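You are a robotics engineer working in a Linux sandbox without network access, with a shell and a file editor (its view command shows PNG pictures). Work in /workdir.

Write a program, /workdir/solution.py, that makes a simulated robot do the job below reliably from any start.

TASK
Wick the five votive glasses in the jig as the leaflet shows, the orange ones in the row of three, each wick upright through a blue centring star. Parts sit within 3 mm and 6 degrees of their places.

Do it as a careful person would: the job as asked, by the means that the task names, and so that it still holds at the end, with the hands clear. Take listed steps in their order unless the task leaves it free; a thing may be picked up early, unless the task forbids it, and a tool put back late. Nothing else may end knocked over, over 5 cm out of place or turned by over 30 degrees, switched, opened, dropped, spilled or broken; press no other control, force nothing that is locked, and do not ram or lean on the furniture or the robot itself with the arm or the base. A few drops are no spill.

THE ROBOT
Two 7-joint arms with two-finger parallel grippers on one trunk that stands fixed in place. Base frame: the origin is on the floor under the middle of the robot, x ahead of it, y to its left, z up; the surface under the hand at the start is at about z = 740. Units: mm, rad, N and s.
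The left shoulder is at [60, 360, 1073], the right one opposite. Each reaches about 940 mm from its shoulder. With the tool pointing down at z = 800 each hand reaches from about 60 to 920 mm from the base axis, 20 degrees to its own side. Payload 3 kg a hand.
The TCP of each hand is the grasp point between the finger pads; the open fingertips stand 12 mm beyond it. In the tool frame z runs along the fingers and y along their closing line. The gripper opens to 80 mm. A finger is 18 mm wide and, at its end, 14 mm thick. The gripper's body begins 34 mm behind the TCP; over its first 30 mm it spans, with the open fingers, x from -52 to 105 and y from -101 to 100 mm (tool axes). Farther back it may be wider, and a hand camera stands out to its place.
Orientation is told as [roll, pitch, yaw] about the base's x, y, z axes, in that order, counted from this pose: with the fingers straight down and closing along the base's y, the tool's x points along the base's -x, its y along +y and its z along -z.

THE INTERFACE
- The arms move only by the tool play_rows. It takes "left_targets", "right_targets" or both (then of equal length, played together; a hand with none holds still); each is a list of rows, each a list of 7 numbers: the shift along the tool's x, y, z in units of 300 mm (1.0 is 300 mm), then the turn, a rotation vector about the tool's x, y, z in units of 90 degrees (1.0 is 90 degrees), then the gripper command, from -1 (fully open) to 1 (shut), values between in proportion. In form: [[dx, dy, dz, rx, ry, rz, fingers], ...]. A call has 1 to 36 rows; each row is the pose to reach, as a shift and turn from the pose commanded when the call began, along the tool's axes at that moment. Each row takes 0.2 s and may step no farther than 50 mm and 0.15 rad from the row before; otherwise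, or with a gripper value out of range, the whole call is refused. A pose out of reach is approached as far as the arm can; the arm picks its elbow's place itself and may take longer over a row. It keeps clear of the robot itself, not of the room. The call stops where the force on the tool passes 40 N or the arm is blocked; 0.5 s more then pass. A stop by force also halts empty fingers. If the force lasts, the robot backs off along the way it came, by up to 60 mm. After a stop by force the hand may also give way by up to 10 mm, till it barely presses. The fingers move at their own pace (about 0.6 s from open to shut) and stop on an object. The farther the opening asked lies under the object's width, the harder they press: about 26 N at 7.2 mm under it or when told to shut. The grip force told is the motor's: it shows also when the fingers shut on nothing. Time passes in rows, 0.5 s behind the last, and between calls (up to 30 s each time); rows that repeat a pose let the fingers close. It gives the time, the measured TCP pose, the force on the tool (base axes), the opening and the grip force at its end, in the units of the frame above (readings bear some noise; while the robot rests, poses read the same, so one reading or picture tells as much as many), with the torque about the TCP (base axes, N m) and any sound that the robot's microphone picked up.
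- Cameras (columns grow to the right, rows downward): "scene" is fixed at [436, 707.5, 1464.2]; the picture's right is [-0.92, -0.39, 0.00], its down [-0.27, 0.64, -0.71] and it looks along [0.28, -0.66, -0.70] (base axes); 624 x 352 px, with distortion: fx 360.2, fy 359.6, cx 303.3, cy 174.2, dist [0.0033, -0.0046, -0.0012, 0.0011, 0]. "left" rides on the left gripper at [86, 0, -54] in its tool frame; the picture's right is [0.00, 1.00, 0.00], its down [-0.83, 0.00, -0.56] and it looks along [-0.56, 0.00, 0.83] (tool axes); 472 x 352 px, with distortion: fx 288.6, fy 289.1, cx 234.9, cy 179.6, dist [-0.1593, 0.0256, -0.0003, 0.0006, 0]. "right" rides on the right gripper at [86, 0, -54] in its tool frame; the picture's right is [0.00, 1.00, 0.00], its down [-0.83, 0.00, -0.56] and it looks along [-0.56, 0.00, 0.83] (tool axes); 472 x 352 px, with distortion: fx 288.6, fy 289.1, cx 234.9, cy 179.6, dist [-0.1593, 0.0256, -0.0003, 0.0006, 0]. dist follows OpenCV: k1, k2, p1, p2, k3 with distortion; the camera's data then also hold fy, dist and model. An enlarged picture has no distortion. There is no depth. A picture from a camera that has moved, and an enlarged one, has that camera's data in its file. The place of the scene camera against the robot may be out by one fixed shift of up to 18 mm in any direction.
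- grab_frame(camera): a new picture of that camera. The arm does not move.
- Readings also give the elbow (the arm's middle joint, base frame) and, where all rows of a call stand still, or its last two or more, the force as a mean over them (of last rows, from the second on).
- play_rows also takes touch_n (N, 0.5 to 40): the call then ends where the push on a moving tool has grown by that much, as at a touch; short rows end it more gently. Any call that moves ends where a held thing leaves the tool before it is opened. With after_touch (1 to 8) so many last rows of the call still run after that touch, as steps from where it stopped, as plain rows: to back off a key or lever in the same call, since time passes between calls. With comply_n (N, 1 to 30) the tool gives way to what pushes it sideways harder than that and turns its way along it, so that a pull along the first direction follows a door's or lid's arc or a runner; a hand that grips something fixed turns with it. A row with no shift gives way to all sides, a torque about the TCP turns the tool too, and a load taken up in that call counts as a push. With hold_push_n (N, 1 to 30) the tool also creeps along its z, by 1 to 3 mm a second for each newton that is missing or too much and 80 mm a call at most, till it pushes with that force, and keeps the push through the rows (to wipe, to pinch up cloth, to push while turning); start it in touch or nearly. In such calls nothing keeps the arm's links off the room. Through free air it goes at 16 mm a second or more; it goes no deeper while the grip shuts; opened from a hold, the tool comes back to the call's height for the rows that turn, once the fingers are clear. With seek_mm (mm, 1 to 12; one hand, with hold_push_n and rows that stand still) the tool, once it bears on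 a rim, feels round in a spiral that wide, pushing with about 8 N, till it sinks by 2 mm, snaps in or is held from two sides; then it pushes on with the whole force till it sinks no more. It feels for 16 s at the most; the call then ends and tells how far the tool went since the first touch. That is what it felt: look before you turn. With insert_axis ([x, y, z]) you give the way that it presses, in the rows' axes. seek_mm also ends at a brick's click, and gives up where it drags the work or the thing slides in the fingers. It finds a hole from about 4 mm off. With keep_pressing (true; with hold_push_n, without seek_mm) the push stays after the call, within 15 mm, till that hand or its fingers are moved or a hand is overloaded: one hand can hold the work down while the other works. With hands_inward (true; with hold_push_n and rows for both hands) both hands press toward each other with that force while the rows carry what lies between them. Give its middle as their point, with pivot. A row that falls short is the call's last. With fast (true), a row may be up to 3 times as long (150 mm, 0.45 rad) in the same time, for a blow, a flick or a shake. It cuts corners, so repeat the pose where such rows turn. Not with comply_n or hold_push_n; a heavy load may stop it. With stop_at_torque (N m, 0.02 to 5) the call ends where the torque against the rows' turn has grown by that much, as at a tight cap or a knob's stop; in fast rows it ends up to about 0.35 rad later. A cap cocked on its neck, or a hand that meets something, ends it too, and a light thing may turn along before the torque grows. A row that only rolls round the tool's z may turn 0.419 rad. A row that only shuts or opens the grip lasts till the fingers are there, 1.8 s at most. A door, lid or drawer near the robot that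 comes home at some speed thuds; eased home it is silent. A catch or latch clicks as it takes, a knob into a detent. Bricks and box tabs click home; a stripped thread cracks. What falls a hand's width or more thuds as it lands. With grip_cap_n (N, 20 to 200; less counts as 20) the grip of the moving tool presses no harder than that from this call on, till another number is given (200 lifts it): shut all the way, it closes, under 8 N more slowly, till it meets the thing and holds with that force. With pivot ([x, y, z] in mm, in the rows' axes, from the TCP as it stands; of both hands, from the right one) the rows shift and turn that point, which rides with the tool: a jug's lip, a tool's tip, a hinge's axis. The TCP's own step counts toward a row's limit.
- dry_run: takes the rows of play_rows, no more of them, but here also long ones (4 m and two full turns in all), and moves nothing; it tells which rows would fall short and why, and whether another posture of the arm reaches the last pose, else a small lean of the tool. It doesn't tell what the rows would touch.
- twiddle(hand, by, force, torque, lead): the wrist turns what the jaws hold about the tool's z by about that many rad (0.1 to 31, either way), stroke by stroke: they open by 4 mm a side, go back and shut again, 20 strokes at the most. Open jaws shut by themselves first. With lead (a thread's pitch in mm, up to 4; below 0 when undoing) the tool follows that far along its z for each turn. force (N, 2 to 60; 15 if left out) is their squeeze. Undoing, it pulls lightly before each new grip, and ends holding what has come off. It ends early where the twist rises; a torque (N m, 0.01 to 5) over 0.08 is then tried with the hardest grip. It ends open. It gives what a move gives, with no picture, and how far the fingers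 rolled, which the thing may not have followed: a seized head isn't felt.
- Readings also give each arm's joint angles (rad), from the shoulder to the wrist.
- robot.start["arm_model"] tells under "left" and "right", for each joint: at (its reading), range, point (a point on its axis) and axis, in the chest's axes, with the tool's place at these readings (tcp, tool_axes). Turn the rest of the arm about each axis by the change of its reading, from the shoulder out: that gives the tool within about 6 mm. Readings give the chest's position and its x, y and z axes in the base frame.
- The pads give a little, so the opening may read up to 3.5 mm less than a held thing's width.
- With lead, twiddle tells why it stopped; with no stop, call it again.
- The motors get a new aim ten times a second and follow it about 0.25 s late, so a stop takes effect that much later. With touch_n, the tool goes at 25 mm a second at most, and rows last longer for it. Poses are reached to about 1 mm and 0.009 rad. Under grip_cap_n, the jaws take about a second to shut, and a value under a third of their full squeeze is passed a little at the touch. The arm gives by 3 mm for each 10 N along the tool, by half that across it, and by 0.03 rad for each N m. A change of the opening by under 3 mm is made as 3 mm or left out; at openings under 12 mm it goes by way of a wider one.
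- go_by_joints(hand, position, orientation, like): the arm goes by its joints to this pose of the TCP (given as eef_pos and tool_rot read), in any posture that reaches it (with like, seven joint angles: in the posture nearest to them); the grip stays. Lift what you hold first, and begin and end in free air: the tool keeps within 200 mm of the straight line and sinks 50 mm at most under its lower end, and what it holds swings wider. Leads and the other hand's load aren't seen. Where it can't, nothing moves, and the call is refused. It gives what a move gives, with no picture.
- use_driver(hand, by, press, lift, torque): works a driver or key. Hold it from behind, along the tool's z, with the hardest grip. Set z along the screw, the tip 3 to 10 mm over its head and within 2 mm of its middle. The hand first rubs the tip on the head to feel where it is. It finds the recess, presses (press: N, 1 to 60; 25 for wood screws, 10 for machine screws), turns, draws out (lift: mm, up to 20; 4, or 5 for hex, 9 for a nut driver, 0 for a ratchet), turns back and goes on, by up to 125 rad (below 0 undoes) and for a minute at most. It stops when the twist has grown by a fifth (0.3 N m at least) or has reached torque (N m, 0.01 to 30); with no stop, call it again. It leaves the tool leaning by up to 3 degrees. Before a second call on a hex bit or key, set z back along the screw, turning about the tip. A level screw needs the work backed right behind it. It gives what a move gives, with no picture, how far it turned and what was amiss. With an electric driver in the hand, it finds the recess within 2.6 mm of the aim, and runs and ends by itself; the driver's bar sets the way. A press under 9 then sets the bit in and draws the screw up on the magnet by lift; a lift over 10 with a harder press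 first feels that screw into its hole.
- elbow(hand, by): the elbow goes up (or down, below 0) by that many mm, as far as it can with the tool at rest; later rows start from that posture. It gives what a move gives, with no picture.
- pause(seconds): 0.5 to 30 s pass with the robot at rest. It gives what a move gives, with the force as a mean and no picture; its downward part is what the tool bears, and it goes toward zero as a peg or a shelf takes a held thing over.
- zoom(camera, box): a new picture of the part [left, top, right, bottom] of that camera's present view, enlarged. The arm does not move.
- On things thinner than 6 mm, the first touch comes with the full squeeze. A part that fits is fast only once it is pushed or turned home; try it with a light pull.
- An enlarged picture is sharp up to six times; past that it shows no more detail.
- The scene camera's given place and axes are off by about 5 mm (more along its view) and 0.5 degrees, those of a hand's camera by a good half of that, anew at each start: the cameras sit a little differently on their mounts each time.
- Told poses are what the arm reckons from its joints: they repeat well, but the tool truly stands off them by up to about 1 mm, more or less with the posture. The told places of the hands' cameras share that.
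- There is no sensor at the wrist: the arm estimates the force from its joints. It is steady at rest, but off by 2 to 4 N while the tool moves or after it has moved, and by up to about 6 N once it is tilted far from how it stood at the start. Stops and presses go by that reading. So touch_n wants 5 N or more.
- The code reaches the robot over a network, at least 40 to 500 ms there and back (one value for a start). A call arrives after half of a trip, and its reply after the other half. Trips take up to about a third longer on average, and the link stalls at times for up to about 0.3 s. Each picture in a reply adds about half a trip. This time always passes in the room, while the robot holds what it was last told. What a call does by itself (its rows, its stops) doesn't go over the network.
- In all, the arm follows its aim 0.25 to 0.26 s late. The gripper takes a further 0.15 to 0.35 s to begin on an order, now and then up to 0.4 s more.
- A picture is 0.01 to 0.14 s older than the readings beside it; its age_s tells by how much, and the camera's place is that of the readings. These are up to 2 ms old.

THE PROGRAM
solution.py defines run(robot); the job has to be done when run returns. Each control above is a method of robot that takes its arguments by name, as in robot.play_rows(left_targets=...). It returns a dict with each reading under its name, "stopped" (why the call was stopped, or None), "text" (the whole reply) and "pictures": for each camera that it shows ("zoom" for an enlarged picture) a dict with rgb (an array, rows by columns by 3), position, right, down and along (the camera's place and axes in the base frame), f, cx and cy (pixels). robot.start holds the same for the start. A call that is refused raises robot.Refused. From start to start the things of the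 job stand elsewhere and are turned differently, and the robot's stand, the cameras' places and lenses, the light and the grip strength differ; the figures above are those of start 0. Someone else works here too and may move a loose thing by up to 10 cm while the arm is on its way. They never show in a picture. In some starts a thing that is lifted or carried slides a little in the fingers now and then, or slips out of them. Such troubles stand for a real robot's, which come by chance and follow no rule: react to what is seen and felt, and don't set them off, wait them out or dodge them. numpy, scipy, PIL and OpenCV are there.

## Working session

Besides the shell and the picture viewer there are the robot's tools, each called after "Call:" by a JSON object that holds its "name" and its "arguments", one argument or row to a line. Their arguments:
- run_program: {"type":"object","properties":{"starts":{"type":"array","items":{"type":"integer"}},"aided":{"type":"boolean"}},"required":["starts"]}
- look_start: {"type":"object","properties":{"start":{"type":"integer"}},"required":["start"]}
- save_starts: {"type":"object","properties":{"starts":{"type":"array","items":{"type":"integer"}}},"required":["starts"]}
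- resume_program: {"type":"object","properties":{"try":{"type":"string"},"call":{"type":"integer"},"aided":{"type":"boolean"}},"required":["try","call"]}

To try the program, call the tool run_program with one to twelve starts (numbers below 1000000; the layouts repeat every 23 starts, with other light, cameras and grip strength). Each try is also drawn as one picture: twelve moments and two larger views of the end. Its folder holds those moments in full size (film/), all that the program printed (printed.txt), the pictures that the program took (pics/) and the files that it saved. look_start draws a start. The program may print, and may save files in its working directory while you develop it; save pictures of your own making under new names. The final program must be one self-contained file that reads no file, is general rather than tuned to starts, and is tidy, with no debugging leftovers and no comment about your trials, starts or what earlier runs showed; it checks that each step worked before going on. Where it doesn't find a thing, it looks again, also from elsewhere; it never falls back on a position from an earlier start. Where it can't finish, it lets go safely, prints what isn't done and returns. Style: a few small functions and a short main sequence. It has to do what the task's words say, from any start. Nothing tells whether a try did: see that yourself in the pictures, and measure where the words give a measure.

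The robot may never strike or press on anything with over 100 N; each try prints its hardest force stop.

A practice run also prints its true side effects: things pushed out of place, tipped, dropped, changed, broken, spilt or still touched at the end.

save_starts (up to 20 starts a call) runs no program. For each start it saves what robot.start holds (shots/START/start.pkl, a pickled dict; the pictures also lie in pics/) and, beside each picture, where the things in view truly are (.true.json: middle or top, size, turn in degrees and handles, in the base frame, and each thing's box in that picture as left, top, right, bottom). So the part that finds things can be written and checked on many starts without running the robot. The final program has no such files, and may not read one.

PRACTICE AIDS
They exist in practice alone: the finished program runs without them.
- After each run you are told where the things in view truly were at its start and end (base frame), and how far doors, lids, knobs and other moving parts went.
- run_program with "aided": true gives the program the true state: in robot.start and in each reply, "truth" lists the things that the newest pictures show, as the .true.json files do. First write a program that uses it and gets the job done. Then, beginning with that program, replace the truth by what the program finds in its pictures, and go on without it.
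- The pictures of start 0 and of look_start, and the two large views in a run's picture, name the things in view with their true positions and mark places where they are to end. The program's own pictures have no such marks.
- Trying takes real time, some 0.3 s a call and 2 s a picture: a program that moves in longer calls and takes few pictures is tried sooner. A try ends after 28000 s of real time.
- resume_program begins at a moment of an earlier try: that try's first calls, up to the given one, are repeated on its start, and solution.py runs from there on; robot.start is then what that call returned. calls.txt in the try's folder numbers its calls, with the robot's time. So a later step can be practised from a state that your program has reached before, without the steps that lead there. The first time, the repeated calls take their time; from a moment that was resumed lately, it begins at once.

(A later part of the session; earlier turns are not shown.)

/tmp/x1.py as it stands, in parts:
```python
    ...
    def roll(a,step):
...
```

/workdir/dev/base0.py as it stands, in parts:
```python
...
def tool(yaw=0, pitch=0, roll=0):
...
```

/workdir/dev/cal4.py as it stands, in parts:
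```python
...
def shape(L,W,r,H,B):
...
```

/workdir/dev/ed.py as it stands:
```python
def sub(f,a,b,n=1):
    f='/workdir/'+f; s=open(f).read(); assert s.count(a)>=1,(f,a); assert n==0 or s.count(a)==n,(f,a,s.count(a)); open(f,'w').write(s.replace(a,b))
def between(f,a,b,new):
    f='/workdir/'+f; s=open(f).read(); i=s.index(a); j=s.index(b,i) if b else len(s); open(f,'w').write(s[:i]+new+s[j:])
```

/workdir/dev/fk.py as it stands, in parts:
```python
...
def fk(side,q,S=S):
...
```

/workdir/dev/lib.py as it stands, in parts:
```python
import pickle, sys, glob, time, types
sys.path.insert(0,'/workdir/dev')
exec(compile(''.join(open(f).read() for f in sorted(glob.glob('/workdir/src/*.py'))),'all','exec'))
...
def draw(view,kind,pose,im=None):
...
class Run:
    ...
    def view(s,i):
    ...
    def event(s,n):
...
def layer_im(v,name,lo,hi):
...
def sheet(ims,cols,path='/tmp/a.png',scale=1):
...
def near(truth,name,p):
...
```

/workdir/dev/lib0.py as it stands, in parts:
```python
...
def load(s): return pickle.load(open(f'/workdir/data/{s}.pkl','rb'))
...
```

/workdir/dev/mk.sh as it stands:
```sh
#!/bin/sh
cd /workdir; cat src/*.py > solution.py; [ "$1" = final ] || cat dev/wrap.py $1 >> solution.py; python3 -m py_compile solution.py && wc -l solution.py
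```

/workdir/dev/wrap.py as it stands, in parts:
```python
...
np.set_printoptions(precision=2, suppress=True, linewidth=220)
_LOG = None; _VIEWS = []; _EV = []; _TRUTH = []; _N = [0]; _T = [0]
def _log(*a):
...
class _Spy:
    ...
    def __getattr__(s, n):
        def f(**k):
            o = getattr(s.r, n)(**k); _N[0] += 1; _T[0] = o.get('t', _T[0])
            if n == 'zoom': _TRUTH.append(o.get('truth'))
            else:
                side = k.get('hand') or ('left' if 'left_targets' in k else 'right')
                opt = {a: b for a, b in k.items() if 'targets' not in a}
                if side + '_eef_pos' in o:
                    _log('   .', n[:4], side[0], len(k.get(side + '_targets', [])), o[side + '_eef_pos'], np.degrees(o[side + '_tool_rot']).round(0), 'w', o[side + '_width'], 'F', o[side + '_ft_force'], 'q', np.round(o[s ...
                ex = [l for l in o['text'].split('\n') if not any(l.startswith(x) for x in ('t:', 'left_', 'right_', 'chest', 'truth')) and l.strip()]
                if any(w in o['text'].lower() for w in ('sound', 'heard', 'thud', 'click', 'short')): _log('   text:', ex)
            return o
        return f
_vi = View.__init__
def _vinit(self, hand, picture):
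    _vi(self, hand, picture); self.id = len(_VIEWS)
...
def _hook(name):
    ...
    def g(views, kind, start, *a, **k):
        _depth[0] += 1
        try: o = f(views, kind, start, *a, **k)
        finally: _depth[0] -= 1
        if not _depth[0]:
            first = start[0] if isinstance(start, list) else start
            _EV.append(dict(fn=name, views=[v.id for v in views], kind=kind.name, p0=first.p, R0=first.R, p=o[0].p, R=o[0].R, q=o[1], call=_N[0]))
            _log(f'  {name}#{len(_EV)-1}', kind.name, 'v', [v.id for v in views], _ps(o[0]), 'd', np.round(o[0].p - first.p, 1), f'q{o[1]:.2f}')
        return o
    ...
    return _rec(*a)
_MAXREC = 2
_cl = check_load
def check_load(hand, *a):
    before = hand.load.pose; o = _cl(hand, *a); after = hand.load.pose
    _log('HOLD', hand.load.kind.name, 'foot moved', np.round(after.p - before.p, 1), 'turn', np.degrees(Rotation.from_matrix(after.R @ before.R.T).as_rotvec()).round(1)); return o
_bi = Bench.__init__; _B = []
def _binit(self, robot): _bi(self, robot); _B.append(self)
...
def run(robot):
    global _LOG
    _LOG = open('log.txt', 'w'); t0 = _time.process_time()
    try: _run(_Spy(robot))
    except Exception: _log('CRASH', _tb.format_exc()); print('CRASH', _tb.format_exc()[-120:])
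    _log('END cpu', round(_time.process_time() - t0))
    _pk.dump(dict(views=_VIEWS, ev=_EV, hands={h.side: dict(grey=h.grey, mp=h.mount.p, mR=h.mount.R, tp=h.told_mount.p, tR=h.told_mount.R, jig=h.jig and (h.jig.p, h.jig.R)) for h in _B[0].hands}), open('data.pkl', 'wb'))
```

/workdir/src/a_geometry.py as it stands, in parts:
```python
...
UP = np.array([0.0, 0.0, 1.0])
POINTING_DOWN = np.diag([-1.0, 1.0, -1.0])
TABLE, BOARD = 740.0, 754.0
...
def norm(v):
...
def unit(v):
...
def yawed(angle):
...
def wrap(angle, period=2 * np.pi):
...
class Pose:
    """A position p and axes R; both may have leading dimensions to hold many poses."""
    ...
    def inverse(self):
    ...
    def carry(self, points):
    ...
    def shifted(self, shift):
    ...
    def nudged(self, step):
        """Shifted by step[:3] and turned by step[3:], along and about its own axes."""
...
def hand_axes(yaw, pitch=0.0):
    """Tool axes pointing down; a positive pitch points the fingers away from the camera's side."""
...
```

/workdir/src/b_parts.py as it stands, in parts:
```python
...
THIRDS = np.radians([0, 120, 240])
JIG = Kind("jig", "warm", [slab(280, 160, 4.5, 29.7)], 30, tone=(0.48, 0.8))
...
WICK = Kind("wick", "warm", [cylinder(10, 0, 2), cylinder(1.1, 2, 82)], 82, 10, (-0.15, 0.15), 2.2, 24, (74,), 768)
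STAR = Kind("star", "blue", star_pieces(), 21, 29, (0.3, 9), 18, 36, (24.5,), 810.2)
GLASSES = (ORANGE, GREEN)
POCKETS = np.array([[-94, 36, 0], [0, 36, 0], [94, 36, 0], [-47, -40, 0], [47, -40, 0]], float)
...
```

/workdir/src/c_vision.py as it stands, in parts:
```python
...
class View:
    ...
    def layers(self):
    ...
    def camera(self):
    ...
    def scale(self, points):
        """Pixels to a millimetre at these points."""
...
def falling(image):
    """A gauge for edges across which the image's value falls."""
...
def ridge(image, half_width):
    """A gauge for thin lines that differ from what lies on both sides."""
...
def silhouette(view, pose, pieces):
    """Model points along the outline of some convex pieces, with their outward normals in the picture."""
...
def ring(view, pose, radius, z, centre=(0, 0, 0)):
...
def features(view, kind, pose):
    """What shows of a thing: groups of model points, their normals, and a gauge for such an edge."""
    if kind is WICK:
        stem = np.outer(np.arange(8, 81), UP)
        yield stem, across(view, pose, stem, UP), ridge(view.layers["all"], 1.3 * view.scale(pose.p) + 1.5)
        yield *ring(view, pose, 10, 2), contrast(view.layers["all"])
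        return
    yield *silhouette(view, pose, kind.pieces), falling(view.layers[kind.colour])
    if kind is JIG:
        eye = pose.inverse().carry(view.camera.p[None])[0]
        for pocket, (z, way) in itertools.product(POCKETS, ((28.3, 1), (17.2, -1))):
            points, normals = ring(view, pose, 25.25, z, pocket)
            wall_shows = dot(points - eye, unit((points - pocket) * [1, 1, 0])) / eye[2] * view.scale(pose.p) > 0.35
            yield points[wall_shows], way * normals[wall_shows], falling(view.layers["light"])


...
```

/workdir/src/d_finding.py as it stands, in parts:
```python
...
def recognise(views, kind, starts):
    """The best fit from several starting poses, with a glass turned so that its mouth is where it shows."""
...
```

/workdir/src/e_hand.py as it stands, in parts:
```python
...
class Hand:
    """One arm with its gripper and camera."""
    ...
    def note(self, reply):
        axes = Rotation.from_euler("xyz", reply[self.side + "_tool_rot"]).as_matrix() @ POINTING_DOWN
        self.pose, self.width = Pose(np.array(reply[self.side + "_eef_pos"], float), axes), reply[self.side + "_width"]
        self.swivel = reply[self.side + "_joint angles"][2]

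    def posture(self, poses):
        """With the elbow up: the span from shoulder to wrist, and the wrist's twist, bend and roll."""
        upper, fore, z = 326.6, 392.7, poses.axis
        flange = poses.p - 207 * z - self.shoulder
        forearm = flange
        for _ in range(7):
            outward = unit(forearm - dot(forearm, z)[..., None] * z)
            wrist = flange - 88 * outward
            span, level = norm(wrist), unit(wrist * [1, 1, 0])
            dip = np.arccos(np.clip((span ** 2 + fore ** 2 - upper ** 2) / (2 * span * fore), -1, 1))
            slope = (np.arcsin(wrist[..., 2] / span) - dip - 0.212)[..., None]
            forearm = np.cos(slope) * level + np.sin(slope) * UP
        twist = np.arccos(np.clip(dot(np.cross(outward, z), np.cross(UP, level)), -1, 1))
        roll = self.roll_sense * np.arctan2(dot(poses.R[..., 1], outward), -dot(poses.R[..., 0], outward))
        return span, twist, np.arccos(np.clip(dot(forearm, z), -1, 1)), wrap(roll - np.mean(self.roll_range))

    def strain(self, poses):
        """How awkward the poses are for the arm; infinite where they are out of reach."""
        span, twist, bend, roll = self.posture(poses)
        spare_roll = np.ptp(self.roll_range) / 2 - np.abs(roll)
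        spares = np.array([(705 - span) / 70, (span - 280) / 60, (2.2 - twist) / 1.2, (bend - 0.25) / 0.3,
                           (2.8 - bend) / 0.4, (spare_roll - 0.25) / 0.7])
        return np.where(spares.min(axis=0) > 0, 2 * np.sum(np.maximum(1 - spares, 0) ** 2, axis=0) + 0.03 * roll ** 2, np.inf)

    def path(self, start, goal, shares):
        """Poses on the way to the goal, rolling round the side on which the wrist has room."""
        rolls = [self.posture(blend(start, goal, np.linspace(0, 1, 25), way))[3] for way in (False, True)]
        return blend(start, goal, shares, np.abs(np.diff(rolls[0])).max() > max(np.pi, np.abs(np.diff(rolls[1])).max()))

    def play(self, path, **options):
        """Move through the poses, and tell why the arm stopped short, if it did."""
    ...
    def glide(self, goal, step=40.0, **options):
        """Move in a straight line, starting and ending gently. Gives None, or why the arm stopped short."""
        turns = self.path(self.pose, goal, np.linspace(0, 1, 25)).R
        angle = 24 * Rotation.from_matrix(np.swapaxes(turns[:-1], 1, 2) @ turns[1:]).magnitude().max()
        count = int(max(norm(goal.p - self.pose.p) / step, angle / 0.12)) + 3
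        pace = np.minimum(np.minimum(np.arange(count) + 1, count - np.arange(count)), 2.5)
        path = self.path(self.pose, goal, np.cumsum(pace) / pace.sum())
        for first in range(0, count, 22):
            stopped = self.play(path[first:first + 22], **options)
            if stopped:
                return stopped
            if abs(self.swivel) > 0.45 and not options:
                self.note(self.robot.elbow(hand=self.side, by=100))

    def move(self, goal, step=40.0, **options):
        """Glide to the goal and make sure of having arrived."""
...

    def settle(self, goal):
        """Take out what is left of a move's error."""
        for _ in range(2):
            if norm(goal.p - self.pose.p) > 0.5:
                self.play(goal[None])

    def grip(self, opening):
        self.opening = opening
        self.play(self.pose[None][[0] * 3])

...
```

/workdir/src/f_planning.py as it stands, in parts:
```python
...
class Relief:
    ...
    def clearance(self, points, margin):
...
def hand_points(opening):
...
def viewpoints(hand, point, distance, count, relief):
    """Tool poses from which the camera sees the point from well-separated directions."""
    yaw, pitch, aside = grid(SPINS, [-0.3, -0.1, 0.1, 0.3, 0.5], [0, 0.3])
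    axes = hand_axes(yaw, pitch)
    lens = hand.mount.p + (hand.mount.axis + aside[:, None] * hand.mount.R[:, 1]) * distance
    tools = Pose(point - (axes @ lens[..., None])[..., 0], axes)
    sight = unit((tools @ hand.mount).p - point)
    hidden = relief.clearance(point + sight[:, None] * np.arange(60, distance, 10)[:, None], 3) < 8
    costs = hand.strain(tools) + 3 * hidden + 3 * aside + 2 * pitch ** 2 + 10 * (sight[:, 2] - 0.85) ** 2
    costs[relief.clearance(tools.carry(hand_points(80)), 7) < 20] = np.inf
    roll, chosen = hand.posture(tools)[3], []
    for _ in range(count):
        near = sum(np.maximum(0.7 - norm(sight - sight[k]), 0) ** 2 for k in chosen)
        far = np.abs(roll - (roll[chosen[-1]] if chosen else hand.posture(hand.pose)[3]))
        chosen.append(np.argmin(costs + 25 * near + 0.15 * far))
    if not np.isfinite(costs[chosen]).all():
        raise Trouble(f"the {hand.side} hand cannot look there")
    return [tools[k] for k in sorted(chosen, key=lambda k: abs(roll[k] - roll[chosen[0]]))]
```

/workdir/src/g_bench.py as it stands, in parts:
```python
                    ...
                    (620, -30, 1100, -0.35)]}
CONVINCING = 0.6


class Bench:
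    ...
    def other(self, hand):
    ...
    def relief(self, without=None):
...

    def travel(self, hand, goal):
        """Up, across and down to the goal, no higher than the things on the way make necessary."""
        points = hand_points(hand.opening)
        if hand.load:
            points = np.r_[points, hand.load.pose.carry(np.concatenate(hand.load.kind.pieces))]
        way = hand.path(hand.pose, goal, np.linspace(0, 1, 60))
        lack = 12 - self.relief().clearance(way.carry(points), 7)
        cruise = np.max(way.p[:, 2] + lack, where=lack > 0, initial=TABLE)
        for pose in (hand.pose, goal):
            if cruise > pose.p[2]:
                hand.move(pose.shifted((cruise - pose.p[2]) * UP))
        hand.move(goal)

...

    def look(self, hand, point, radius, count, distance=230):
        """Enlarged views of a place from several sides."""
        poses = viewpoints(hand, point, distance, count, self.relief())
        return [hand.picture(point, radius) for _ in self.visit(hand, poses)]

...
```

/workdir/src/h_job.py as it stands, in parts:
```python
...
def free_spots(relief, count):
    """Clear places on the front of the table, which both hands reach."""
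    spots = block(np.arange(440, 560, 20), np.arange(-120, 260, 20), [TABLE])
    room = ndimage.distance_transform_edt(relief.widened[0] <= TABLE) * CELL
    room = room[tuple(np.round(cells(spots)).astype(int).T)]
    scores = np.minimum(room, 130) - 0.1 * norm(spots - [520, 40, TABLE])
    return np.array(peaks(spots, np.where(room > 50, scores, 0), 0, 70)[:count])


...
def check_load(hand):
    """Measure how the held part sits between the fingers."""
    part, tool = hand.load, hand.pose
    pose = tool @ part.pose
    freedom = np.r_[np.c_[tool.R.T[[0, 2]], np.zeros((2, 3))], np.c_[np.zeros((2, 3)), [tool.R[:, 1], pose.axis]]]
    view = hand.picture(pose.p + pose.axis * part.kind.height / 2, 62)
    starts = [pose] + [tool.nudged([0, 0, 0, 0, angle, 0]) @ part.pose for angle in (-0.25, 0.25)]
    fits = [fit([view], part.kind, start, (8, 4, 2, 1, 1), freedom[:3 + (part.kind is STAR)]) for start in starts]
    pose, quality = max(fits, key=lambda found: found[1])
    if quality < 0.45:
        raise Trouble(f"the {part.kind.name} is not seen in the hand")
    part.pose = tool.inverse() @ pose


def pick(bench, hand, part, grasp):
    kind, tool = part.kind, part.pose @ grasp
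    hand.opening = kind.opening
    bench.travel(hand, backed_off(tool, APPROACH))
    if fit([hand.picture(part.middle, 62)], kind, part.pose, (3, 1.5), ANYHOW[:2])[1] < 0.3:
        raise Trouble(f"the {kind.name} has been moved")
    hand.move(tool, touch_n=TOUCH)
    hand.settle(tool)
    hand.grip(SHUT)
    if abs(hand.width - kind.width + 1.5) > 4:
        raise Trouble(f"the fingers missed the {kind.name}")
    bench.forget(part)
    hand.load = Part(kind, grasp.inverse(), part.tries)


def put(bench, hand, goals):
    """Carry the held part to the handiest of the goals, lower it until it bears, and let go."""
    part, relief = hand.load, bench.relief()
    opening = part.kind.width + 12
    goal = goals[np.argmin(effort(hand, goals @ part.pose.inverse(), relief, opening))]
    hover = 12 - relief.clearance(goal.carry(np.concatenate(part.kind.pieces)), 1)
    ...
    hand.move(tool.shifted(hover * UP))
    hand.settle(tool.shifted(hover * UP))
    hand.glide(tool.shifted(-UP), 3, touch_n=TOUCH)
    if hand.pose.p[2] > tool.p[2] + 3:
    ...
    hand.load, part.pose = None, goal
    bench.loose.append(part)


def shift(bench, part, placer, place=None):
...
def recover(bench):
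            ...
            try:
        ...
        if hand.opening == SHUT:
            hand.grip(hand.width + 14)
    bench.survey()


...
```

View /tmp/a.png

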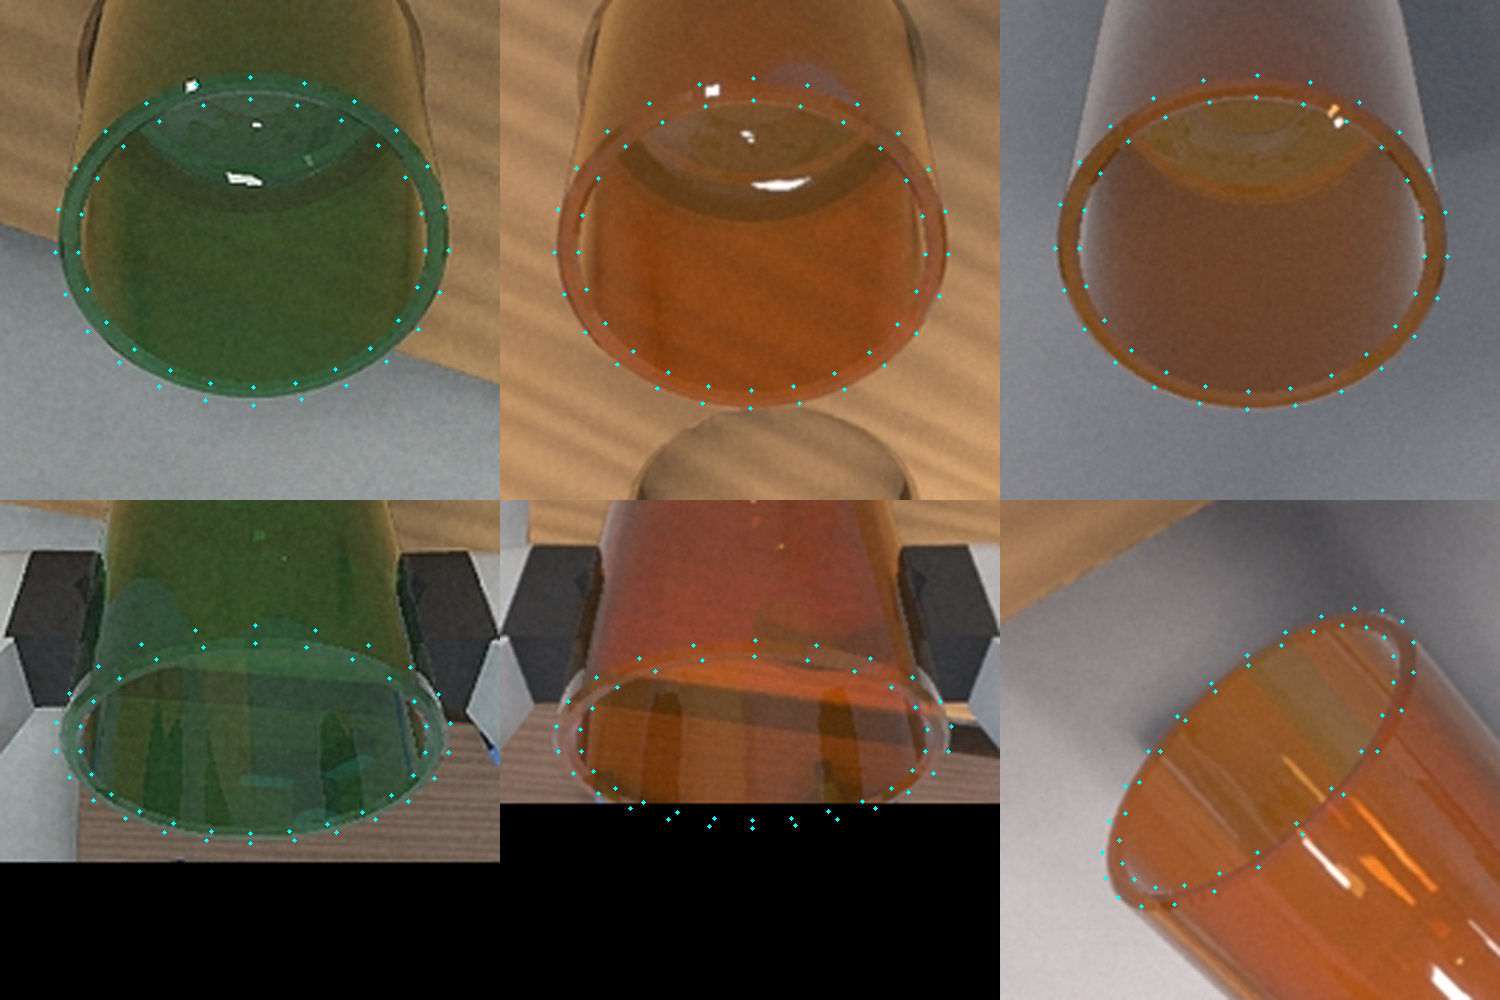

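```bash
cd /workdir && cat > /tmp/e5.py <<'EOF'
import sys; sys.path.insert(0,'/workdir/dev')
from ed import *
sub('src/c_vision.py', """    yield *silhouette(view, pose, kind.pieces), falling(view.layers[kind.colour])
    if kind is JIG:
        eye = pose.inverse().carry(view.camera.p[None])[0]
""", """    yield *silhouette(view, pose, kind.pieces), falling(view.layers[kind.colour])
    eye = pose.inverse().carry(view.camera.p[None])[0]
    if kind in GLASSES and unit(eye - 60 * UP)[2] > 0.25:
        yield *ring(view, pose, 23.6, 59.5), ridge(view.layers["all"], 1.8 * view.scale(pose.p + 60 * pose.axis))
    if kind is JIG:
""")
EOF
python3 /tmp/e5.py; cat > dev/t17.py <<'EOF'
from lib import *
import collections
def err(pose,t):
    return np.r_[pose.p+30*pose.axis-np.array(t['centre']), min(pose.tilt,180-pose.tilt)-min(t['tilt'],180-t['tilt'])]
for name in ('011_start1','011_start3'):
    r=Run(name)
    for n,e in enumerate(r.ev):
        if 'glass' in e['kind'] and e['fn']=='recognise' and len(e['views']) in(2,3) and e['q']>0.5 and n>30:
            V,k,p0,p,q=r.event(n); t=near(V[-1].truth,'glass',p.p+30*p.axis)
            p2,q2=recognise(V,k,[p0 if len(V)==2 else p])
            print(name[-1],n,k.name[:5],len(V),'old',err(p,t).round(1),f'{q:.2f}','new',err(p2,t).round(1),f'{q2:.2f}')
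EOF
cd dev; python3 t17.py
```

```text
1 34 orang 3 old [ 0.2 -0.3  0.4  0.3] 0.95 new [ 0.1 -0.4  0.3  0.2] 0.85
1 40 orang 2 old [ 0.  -0.6  0.3  1.8] 0.68 new [-0.  -0.7  0.3  1.8] 0.60
1 43 orang 3 old [-0.  -0.8  0.   0.2] 0.91 new [-0.1 -0.8 -0.   0.2] 0.81
1 49 orang 2 old [-0.6 -0.9  0.8  1.8] 0.68 new [-0.6 -1.   0.8  2. ] 0.59
1 52 orang 3 old [ 0.  -0.4  0.2  0.1] 0.95 new [ 0.  -0.4  0.2  0.3] 0.88
1 58 orang 2 old [-0.5 -0.2  0.9  1. ] 0.71 new [-0.8 -0.3  0.9  0.9] 0.57
1 61 green 3 old [ 0.2 -0.4  0.7  0.1] 0.91 new [ 0.2 -0.3  0.5  0.3] 0.92
1 67 green 2 old [ 0.7 -2.1  0.5  5.7] 0.64 new [ 0.9 -0.8  0.8  3.2] 0.63
1 68 green 3 old [-0.3 -2.   0.7  5.1] 0.59 new [-0.3 -0.6  0.4  0.8] 0.64
1 92 green 2 old [ 1.1 -1.8  0.3  5.8] 0.63 new [ 0.8 -1.7  0.5  4. ] 0.61
1 93 green 3 old [-1.6 -1.1  1.   6.1] 0.61 new [-0.3 -0.1  0.5  0.3] 0.72
1 129 green 3 old [-0.8 -0.1  1.   0.1] 0.96 new [-0.8 -0.1  0.8  0.2] 0.89
3 34 orang 3 old [0.3 1.2 0.9 0.2] 0.94 new [0.3 1.2 0.8 0.2] 0.91
3 40 orang 2 old [ 1.8 -0.1  1.4  1.3] 0.69 new [ 1.8 -0.2  1.4  1.5] 0.63
3 43 orang 3 old [ 0.3  0.8  2.3 -0.9] 0.99 new [ 0.2  0.8  2.6 -0.7] 0.93
3 50 orang 3 old [1.3 0.4 1.  0. ] 0.89 new [1.2 0.4 1.  0.2] 0.90
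3 56 orang 2 old [0.1 1.1 1.5 0.4] 0.70 new [0.2 1.  1.5 0.1] 0.61
3 59 orang 3 old [ 0.1  0.1  0.9 -0.1] 0.96 new [ 0.1  0.1  1.  -0.2] 0.93
```

```bash
cd /workdir && cat > /tmp/e6.py <<'EOF'
import sys; sys.path.insert(0,'/workdir/dev')
from ed import *
sub('src/c_vision.py', """    yield *silhouette(view, pose, kind.pieces), falling(view.layers[kind.colour])
    eye =""", """    points, normals = silhouette(view, pose, kind.pieces)
    sunk = kind in GLASSES and norm(view.hand.jig.carry(POCKETS) + 17 * UP - pose.p).min() < 12
    shown = points[:, 2] > (45 if sunk else -1)
    yield points[shown], normals[shown], falling(view.layers[kind.colour])
    eye =""")
EOF
python3 /tmp/e6.py; cd dev; python3 t17.py | grep -v ' 3 old.*0\.9. new'
```

```text
1 40 orang 2 old [ 0.  -0.6  0.3  1.8] 0.68 new [0.1 0.1 0.5 0.5] 0.75
1 49 orang 2 old [-0.6 -0.9  0.8  1.8] 0.68 new [-0.1 -0.2  1.1  0.9] 0.75
1 58 orang 2 old [-0.5 -0.2  0.9  1. ] 0.71 new [-1.8 -0.4  1.3  2.9] 0.69
1 67 green 2 old [ 0.7 -2.1  0.5  5.7] 0.64 new [-0.3 -0.5  0.7  0.3] 0.91
1 68 green 3 old [-0.3 -2.   0.7  5.1] 0.59 new [-0.5 -0.4  0.4  0.7] 0.86
1 92 green 2 old [ 1.1 -1.8  0.3  5.8] 0.63 new [-0.1 -0.4  0.3  0.3] 0.88
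1 93 green 3 old [-1.6 -1.1  1.   6.1] 0.61 new [-0.1 -0.1  0.5  0.6] 0.91
3 40 orang 2 old [ 1.8 -0.1  1.4  1.3] 0.69 new [ 1.5 -0.2  1.5  1.1] 0.75
3 50 orang 3 old [1.3 0.4 1.  0. ] 0.89 new [1.2 0.4 1.  0.2] 0.90
3 56 orang 2 old [0.1 1.1 1.5 0.4] 0.70 new [0.6 1.  1.5 1.2] 0.75
```

```bash
cd /workdir && cat > /tmp/e7.py <<'EOF'
import sys; sys.path.insert(0,'/workdir/dev')
from ed import *
sub('src/e_hand.py', """        self.swivel = reply[self.side + "_joint angles"][2]
""", """        self.joints = list(reply[self.side + "_joint angles"])
""")
sub('src/e_hand.py', """        for first in range(0, count, 22):
            stopped = self.play(path[first:first + 22], **options)
            if stopped:
                return stopped
            if abs(self.swivel) > 0.45 and not options:
                self.note(self.robot.elbow(hand=self.side, by=100))
""", """        for rows in np.array_split(np.arange(count), count // (36 if options else 13) + 1):
            stopped = self.play(path[rows], **options)
            if stopped:
                return stopped
            if abs(self.joints[2]) > 0.3 and not options:
                self.square_elbow()

    def square_elbow(self):
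        \"\"\"The elbow wanders sideways as the hand rolls, and a wall is near: bring it back over the arm.\"\"\"
        like = [self.joints[0] + self.joints[2], self.joints[1], 0.0, *self.joints[3:]]
        angles = Rotation.from_matrix(self.pose.R @ POINTING_DOWN).as_euler("xyz")
        self.note(self.robot.go_by_joints(hand=self.side, position=self.pose.p.tolist(), orientation=angles.tolist(), like=like))
""")
between('src/e_hand.py', "    def settle(", "    def grip(", "")
sub('src/h_job.py', "    hand.settle(tool)\n", "")
sub('src/h_job.py', "    hand.settle(tool.shifted(hover * UP))\n", "")
sub('src/e_hand.py', """the span from shoulder to wrist, and the wrist's twist, bend and roll.""", """the span from shoulder to wrist, the elbow's y, and the wrist's twist, bend and roll.""")
sub('src/e_hand.py', """        return span, twist,""", """        elbow = self.shoulder[1] + wrist[..., 1] - fore * np.cos(slope[..., 0] + 0.212) * level[..., 1]
        return span, elbow, twist,""")
sub('src/e_hand.py', "span, twist, bend, roll = self.posture(poses)", "span, elbow, twist, bend, roll = self.posture(poses)")
sub('src/e_hand.py', "(2.8 - bend) / 0.4, (spare_roll - 0.25) / 0.7])", "(2.8 - bend) / 0.4, (spare_roll - 0.25) / 0.7, (elbow + 385) / 30])")
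sub('src/e_hand.py', "way))[3]", "way))[-1]")
sub('src/f_planning.py', "hand.posture(tools)[3]", "hand.posture(tools)[-1]")
sub('src/f_planning.py', "hand.posture(hand.pose)[3]", "hand.posture(hand.pose)[-1]")
between('src/g_bench.py', "    def travel(", "    def look(", '''    def cruise(self, hand, goal):
        """The height at which the hand and its load pass over everything on the way to the goal."""
        points = hand_points(hand.opening)
        if hand.load:
            points = np.r_[points, hand.load.pose.carry(np.concatenate(hand.load.kind.pieces))]
        way = hand.path(hand.pose, goal, np.linspace(0, 1, 60))
        lack = 12 - self.relief().clearance(way.carry(points), 7)
        return np.max(way.p[:, 2] + lack, where=lack > 0, initial=TABLE)

    def rise(self, hand):
        """Go straight up until the hand is clear."""
        hand.move(hand.pose.shifted(max(self.cruise(hand, hand.pose) - hand.pose.p[2], 1) * UP))

    def travel(self, hand, goal):
        """Up, across and down to the goal."""
        cruise = self.cruise(hand, goal)
        for pose in (hand.pose, goal):
            if cruise > pose.p[2]:
                hand.move(pose.shifted((cruise - pose.p[2]) * UP))
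        hand.move(goal)

    def park(self, hand):
        if norm(hand.pose.p - REST[hand.side]) > 10:
            self.travel(hand, Pose(np.array(REST[hand.side]), hand_axes(0.0)))

    def visit(self, hand, poses):
        """Take the open hand to each of the poses in turn, with the other one out of the way."""
        self.park(self.other(hand))
        hand.opening = 80
        for pose in poses:
            self.travel(hand, pose)
            yield

''')
sub('src/g_bench.py', "CONVINCING = 0.6\n", 'REST = {"left": (460.0, 420.0, 1080.0), "right": (550.0, -320.0, 1090.0)}\nCONVINCING = 0.6\n')
sub('src/h_job.py', "np.arange(-120, 260, 20)", "np.arange(-60, 260, 20)")
sub('src/h_job.py', """    bench.loose.append(part)
""", """    bench.loose.append(part)
    bench.rise(hand)
""")
sub('src/h_job.py', """            hand.grip(hand.width + 14)
""", """            hand.grip(hand.width + 14)
        bench.rise(hand)
""")
sub('src/h_job.py', "part.kind.height / 2, 62)\n    starts", "part.kind.height / 2, 75)\n    starts")
# wrapper
sub('dev/wrap.py', """                if side + '_eef_pos' in o:
""", """                if side + '_eef_pos' in o:
                    now = Pose(np.array(o[side + '_eef_pos']), Rotation.from_euler('xyz', o[side + '_tool_rot']).as_matrix() @ POINTING_DOWN)
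                    if n == 'play_rows' and not o['stopped'] and side in _CMD:
                        row = np.array(k[side + '_targets'][-1]); _CMD[side] = _CMD[side].nudged(np.r_[row[:3] * 300, row[3:6] * np.pi / 2])
                    elif n == 'go_by_joints': _CMD[side] = Pose(np.array(k['position']), Rotation.from_euler('xyz', k['orientation']).as_matrix() @ POINTING_DOWN); opt = ''
                    else: _CMD[side] = now
                    _ERR.append((side, n, *(now.p - _CMD[side].p), o[side + '_elbow'][1]))
""")
sub('dev/wrap.py', "_LOG = None;", "_CMD = {}; _ERR = []; _LOG = None;")
sub('dev/wrap.py', "dict(views=_VIEWS,", "dict(err=_ERR, views=_VIEWS,")
sub('dev/wrap.py', "_log('END cpu', round(_time.process_time() - t0))", "_log('END cpu', round(_time.process_time() - t0), 'min elbow', min(e[-1] for e in _ERR))")
sub('dev/wrap.py', ".round(1)); return o\n_bi", """.round(1), _vs(hand.load.kind, hand.pose @ after), 'prior', _vs(hand.load.kind, hand.pose @ before)); return o
def _vs(kind, pose):
    mid = pose.carry(np.array([[0, 5.4 * (kind is STAR), kind.height / 2]]))
    if kind is STAR: mid = np.array([pose.carry(np.array([[0, 5.4, 10.5]]) @ R.T)[0] for R in yawed(THIRDS)])
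    c = [(norm(m - t['centre']), m - t['centre'], t) for t in (_TRUTH[-1] or []) for m in mid if kind.name.split()[-1] in t['name'] and (kind is not WICK or 'star' not in t['name']) and 'jig' not in t['name']]
    if not c: return ''
    _, d, t = min(c, key=lambda x: x[0])
    return f"err {np.round(d,1)} tilt {pose.tilt:.1f}/{t['tilt']}" + (f" spin {np.degrees(wrap(np.arctan2(pose.R[1,0],pose.R[0,0])-np.radians(t['yaw']),THIRDS[1])):.1f}" if kind is STAR else '')
_bi""")
sub('dev/wrap.py', "f'q{o[1]:.2f}')", "f'q{o[1]:.2f}', _vs(kind, o[0]) if name == 'recognise' and o[1] > 0.4 else '')")
sub('dev/wrap.py', "_MAXREC = 2", "_MAXREC = 4")
EOF
python3 /tmp/e7.py; dev/mk.sh; cd dev; python3 - <<'EOF'
from fk import *
class R: start=S
h=Hand(R,'right')
for q in ([0.2,0.1,0,2.2,0,1.,0.2],[0.7,-0.4,0,2.6,0,1,0.2],[0.7,0.7,0,1.3,0,1.1,1.3]):
    P,t=fk('right',q); print(P[3],h.posture(t),h.strain(t))
EOF
```

```text
1106 solution.py
[ 171.25 -337.4  1379.05] (np.float64(468.5090835537063), np.float64(-337.4020329390787), np.float64(0.0), np.float64(0.999623788076152), np.float64(0.9852912434887919)) 0.029123965034870695
[  23.9  -390.3  1396.04] (np.float64(352.40465627305827), np.float64(-390.2491301153322), np.float64(0.0), np.float64(0.9995221803542246), np.float64(0.9852999719456337)) inf
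[ 263.81 -188.2  1261.42] (np.float64(658.351860729375), np.float64(-188.1789088259789), np.float64(0.0), np.float64(1.099683397692755), np.float64(2.085288361004907)) 0.4751143592183004
```

Call:
{"name": "run_program", "arguments": {
  "starts": [1,3],
  "aided": true
}}

```text
start 1: the program ran to its end; ended at 475 s after 311 calls; force stops 0; side effects: none; picture: runs/013_start1/film.png
truly, at the start (base frame, mm): wicking jig middle [656.0, 122.0, 755.0], turned -7.0 degrees; votive glass middle [808.0, 323.0, 784.0], turned 8.0 degrees; votive wick middle [808.0, -83.0, 792.0], turned 90.0 degrees; wick centring star middle [745.0, -43.0, 761.0], turned -115.0 degrees; votive glass middle [739.0, 451.0, 784.0], turned -166.0 degrees; votive wick middle [808.0, -129.0, 792.0], turned 90.0 degrees; wick centring star middle [653.0, -88.0, 764.0], turned 87.0 degrees; votive glass middle [654.0, 299.0, 784.0], turned -106.0 degrees; votive wick middle [808.0, -175.0, 792.0], turned 90.0 degrees; wick centring star middle [705.0, -220.0, 765.0], turned 168.0 degrees; votive glass middle [657.0, 545.0, 777.0], turned 134.0 degrees; votive wick middle [808.0, -221.0, 792.0], turned 90.0 degrees; wick centring star middle [526.0, -48.0, 750.0], turned -1.0 degrees; votive glass middle [636.0, 428.0, 784.0], turned -115.0 degrees; votive wick middle [808.0, -267.0, 792.0], turned 90.0 degrees; wick centring star middle [634.0, -215.0, 764.0], turned -90.0 degrees
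truly, at the end (base frame, mm): wicking jig middle [656.0, 122.0, 755.0], turned -7.0 degrees; votive glass middle [440.0, 0.0, 770.0], turned -159.0 degrees; votive wick middle [808.0, -83.0, 792.0], turned 90.0 degrees; wick centring star middle [745.0, -43.0, 761.0], turned -115.0 degrees; votive glass middle [660.0, 159.0, 786.0], turned 168.0 degrees; votive wick middle [808.0, -129.0, 792.0], turned 90.0 degrees; wick centring star middle [653.0, -88.0, 764.0], turned 87.0 degrees; votive glass middle [566.0, 169.0, 786.0], turned -128.0 degrees; votive wick middle [808.0, -175.0, 792.0], turned 90.0 degrees; wick centring star middle [705.0, -220.0, 765.0], turned 168.0 degrees; votive glass middle [657.0, 545.0, 777.0], turned 134.0 degrees; votive wick middle [808.0, -221.0, 792.0], turned 90.0 degrees; wick centring star middle [526.0, -48.0, 750.0], turned -1.0 degrees; votive glass middle [636.0, 428.0, 784.0], turned -115.0 degrees; votive wick middle [808.0, -267.0, 792.0], turned 90.0 degrees; wick centring star middle [634.0, -215.0, 764.0], turned -90.0 degrees
the orange glass did not go down all the way
no orange glass was found
no orange glass was found
no orange glass was found
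no orange glass was found
CRASH any recoveries')
                           ^^^^^^^^^^^^^^^^^^^^^^^^^^^^^^^^^^^^^^^^^
RuntimeError: too many recoveries

start 3: the program ran to its end; ended at 537 s after 355 calls; force stops 0; side effects: none; picture: runs/013_start3/film.png
truly, at the start (base frame, mm): wicking jig middle [662.0, 83.0, 755.0], turned 1.0 degrees; votive glass middle [690.0, 305.0, 784.0], turned -36.0 degrees; votive wick middle [758.0, -83.0, 792.0], turned 90.0 degrees; wick centring star middle [674.0, -100.0, 764.0], turned -90.0 degrees; votive glass middle [622.0, 584.0, 765.0], turned 5.0 degrees; votive wick middle [758.0, -129.0, 792.0], turned 90.0 degrees; wick centring star middle [674.0, -175.0, 765.0], turned -90.0 degrees; votive glass middle [608.0, 225.0, 765.0], turned -174.0 degrees; votive wick middle [758.0, -175.0, 792.0], turned 90.0 degrees; wick centring star middle [674.0, -250.0, 764.0], turned -90.0 degrees; votive glass middle [603.0, 446.0, 784.0], turned -24.0 degrees; votive wick middle [758.0, -221.0, 792.0], turned 90.0 degrees; wick centring star middle [584.0, -135.0, 764.0], turned -90.0 degrees; votive glass middle [496.0, 428.0, 777.0], turned -8.0 degrees; votive wick middle [758.0, -267.0, 792.0], turned 90.0 degrees; wick centring star middle [593.0, -231.0, 764.0], turned -136.0 degrees
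truly, at the end (base frame, mm): wicking jig middle [662.0, 83.0, 755.0], turned 1.0 degrees; votive glass middle [567.0, 118.0, 786.0], turned -59.0 degrees; votive wick middle [758.0, -83.0, 792.0], turned 90.0 degrees; wick centring star middle [674.0, -100.0, 764.0], turned -90.0 degrees; votive glass middle [662.0, 119.0, 786.0], turned -113.0 degrees; votive wick middle [758.0, -129.0, 792.0], turned 90.0 degrees; wick centring star middle [674.0, -175.0, 765.0], turned -90.0 degrees; votive glass middle [430.0, 137.0, 770.0], turned -164.0 degrees; votive wick middle [758.0, -175.0, 792.0], turned 90.0 degrees; wick centring star middle [674.0, -250.0, 764.0], turned -90.0 degrees; votive glass middle [603.0, 446.0, 784.0], turned -24.0 degrees; votive wick middle [758.0, -221.0, 792.0], turned 90.0 degrees; wick centring star middle [584.0, -135.0, 764.0], turned -90.0 degrees; votive glass middle [496.0, 428.0, 777.0], turned -8.0 degrees; votive wick middle [758.0, -267.0, 792.0], turned 90.0 degrees; wick centring star middle [593.0, -231.0, 764.0], turned -136.0 degrees
the orange glass has been moved
no orange glass was found
no orange glass was found
no orange glass was found
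no orange glass was found
CRASH any recoveries')
                           ^^^^^^^^^^^^^^^^^^^^^^^^^^^^^^^^^^^^^^^^^
RuntimeError: too many recoveries
```

```bash
cd /workdir && dev/lg 013_start1 | grep -v 'play\|go_b\|recognise.*\(wick\|star\)\|board\|fit#' | cut -c1-200 | head -32; dev/lg 013_start1 | grep -B8 'TROUBLE in put' | cut -c1-200;  tail -qn1 runs/013*/log.txt; python3 - <<'EOF'
import pickle,numpy as np
for s in (1,3):
    E=pickle.load(open(f'/workdir/runs/013_start{s}/data.pkl','rb'))['err']
    for side in ('left','right'):
        e=np.array([x[2:5] for x in E if x[0]==side]); 
        print(side,len(e),'cmd err rms',np.sqrt((e**2).mean(0)).round(2),'mean',e.mean(0).round(2),'diff rms',np.sqrt((np.diff(e,axis=0)**2).mean(0)).round(2))
EOF
```

```text
[47 66s] ADVANCE slot 0 count 1
[52 82s] recognise#33 orange glass v [18, 19] [567.5 156.2 762.9] ax[0 25.8 96.6] yaw-30.5 d [0.6 -12.5 5.7] q0.11 
[60 93s] recognise#34 orange glass v [20, 21, 22] [654.1 298.6 754.1] ax[-0.4 -0.3 100 ] yaw-30.1 d [-1.9 -1.4 -16.9] q0.88 err [0 -0.5 0.1] tilt 0.3/0
[60 93s] PICK left orange glass [654.1 298.6 754.1] ax[-0.4 -0.3 100 ] yaw-30.1 tool [654 298.5 796.1] ax[0.4 0.3 -100 ] yaw134.9 theta 0
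[65 103s] PUT left 24 goals [566.9 168.7 757.2] ax[0 0 100] yaw-7.1
[69 107s] HOLD orange glass foot moved [-1 -0 0.7] turn [0 -5.9 0 ] err [-1 0.8 -0.5] tilt 5.7/1 prior err [-0.2 -1.2 0.4] tilt 0.2/1
[73 115s] ADVANCE slot 0 count 1
[79 123s] recognise#40 orange glass v [25, 26] [568.2 168.3 756.5] ax[-3.3 0.8 99.9] yaw-5.5 d [1.2 -0.2 -0.7] q0.72 err [1.2 -0.5 0.5] tilt 1.9/0
[79 123s] ADVANCE slot 1 count 1
[84 129s] recognise#42 orange glass v [27, 28] [663.6 160.1 826.7] ax[-9.3 -7.2 -99.3] yaw1.6 d [3.7 2.8 69.5] q0.18 
[96 147s] recognise#43 orange glass v [29, 30, 31] [739.2 450.7 754.2] ax[-0.1 0 100 ] yaw19.2 d [-0.8 2.7 -16.8] q0.90 err [0.1 -0.3 0.2] tilt 0.1/0
[96 147s] PICK left orange glass [739.2 450.7 754.2] ax[-0.1 0 100 ] yaw19.2 tool [739.1 450.7 796.2] ax[0.1 -0 -100 ] yaw139.2 theta 0
[101 158s] PUT left 24 goals [659.9 157.3 757.2] ax[0 0 100] yaw-7.1
[105 162s] HOLD orange glass foot moved [-2.7 -0 0.7] turn [-0 -9.2 -0 ] err [-0.9 1.6 -0.1] tilt 9.2/0 prior err [-0.1 -0.4 1 ] tilt 0.1/0
[109 170s] ADVANCE slot 1 count 1
[115 178s] recognise#49 orange glass v [34, 35] [661 157.6 756.6] ax[-1.9 0.5 100 ] yaw-5.7 d [0.8 0.5 -0.6] q0.73 err [0.4 -1.3 0.6] tilt 1.1/0
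[115 178s] ADVANCE slot 2 count 1
[120 184s] recognise#51 orange glass v [36, 37] [738.2 131.3 761.7] ax[23.7 25.1 93.9] yaw-17.6 d [-15.4 -14.1 4.5] q0.12 
[129 198s] recognise#52 orange glass v [38, 39, 40] [808.2 322.2 753.9] ax[-0.3 -0.2 100 ] yaw-30.2 d [4.2 2.2 -17.1] q0.84 err [0.1 -0.9 -0.1] tilt 0.2/0
[129 198s] PICK left orange glass [808.2 322.2 753.9] ax[-0.3 -0.2 100 ] yaw-30.2 tool [808 322.1 795.9] ax[17.1 4.7 -98.4] yaw-165.2 theta 10
[133 205s] PUT left 24 goals [753.6 145.5 757.2] ax[0 0 100] yaw-7.1
[137 210s] HOLD orange glass foot moved [-0.9 0 0.1] turn [-0 -3.1 -0 ] err [-0.7 -0.9 -0.9] tilt 3.0/0 prior err [-0.2 -1.5 -0.9] tilt 0.2/0
[141 217s] ADVANCE slot 2 count 1
[146 224s] recognise#58 orange glass v [43, 44] [750.3 147.3 756.7] ax[5 -2.8 99.8] yaw-5.8 d [-3.4 1.3 -0.5] q0.69 err [-1.2 -0.5 0.6] tilt 3.3/0
[155 235s] recognise#59 orange glass v [45, 46, 47] [751.5 144.5 756.3] ax[3.1 2.6 99.9] yaw-5.3 d [1.2 -2.8 -0.4] q0.70 err [-0.6 -1.7 0.3] tilt 2.3/0
[155 235s] PICK left orange glass [751.5 144.5 756.3] ax[3.1 2.6 99.9] yaw-5.3 tool [752.8 145.6 798.3] ax[-3.1 -2.6 -99.9] yaw99.8 theta 0
[160 245s] PUT left 24 goals [753.7 146 757.2] ax[0 0 100] yaw-7.1
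[164 248s] HOLD orange glass foot moved [1.4 0 0.5] turn [0 2.2 -0 ] err [-0.8 -0.2 0.2] tilt 2.2/3 prior err [-0.7 -0.5 0.7] tilt 0.4/3
[166 252s] !! TROUBLE in put the orange glass did not go down all the way
[166 252s] !! TROUBLE in advance the orange glass did not go down all the way
[166 252s] RECOVER 
[170 256s] HOLD orange glass foot moved [-6.8 -0 2.5] turn [-0 -1.6 -0 ] err [2.2 -6.3 -2.8] tilt 1.5/2 prior err [-0.1 -0.7 -0.5] tilt 0.2/2
[162 247s]  play l 4 [753.6, 146.2, 824.8] [-0 -0 -67] w 50.1 F [0.6, -1.5, 0.3] 
[163 248s]  play l 3 [754.2, 145.5, 823.7] [0 -0 -67] w 50.1 F [0.5, -1.3, 0.8] 
[164 248s] fit#61 orange glass v [49] [753.9 146.9 781.2] ax[0.8 -3.7 99.9] yaw7.9 d [-0.5 1.3 -0.5] q0.56 
[164 248s] fit#62 orange glass v [49] [754.8 144.8 780.8] ax[-4.5 8.9 99.5] yaw8.0 d [-3.7 8.8 -2.2] q0.53 
[164 248s] fit#63 orange glass v [49] [754 146.8 781.2] ax[0.7 -3.4 99.9] yaw7.9 d [3.5 -8.3 -1.8] q0.56 
[164 248s] HOLD orange glass foot moved [1.4 0 0.5] turn [0 2.2 -0 ] err [-0.8 -0.2 0.2] tilt 2.2/3 prior err [-0.7 -0.5 0.7] tilt 0.4/3
[165 250s]  play l 3 [753.5, 146.7, 823.7] [-0 -2 -67] w 50.1 F [-0.3, -1.0, 2.3] 
[166 252s]  play l 11 [753.2, 146.0, 809.3] [-0 -2 -67] w 50.1 F [-1.7, -1.0, 1.7] {'touch_n': 9.0} STOP stopped in row 10 (left hand): the force on the tool changed by as much as was asked; the comma
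[166 252s] !! TROUBLE in put the orange glass did not go down all the way
[311 475s] END cpu 49 min elbow -375.9
[355 537s] END cpu 54 min elbow -416.0
left 165 cmd err rms [0.36 0.37 0.48] mean [-0.06 -0.02 -0.02] diff rms [0.38 0.42 0.54]
right 46 cmd err rms [0.37 0.47 0.56] mean [-0.02  0.03  0.29] diff rms [0.44 0.46 0.48]
left 173 cmd err rms [0.33 0.37 0.39] mean [ 0.01  0.06 -0.02] diff rms [0.37 0.46 0.48]
right 71 cmd err rms [0.27 0.37 0.43] mean [0.03 0.   0.14] diff rms [0.36 0.48 0.51]
```

```bash
cd /workdir && grep -n 'fit#4[4-7]\|fit#3[5-8]' runs/013_start1/log.txt | cut -c1-60; cd dev; cat > show.py <<'EOF'
from lib import *
r=Run(sys.argv[1]); ims=[]
for n in sys.argv[2:]:
    V,k,p0,p,q=r.event(int(n))
    for v in V[:3]: ims+= [draw(v,k,p)]+([layer_im(v,k.colour,-0.3,0.7)] if k is not WICK else [cv2.cvtColor(v.rgb,cv2.COLOR_RGB2BGR)])
sheet(ims,4,scale=400/ims[0].shape[1])
EOF
python3 show.py 013_start1 36 45 58 40
```

```text
77:[63 99s]   fit#35 orange glass v [23] [653.9 299.  754.1]
84:[69 107s]   fit#36 orange glass v [24] [567.4 169.6 780.9
85:[69 107s]   fit#37 orange glass v [24] [568.1 168.  780.7
86:[69 107s]   fit#38 orange glass v [24] [567.5 169.6 780.9
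118:[99 153s]   fit#44 orange glass v [32] [738.8 450.9 754.
125:[105 162s]   fit#45 orange glass v [33] [660.  157.7 781
126:[105 162s]   fit#46 orange glass v [33] [661.  155.2 781
127:[105 162s]   fit#47 orange glass v [33] [660.  157.7 781
```

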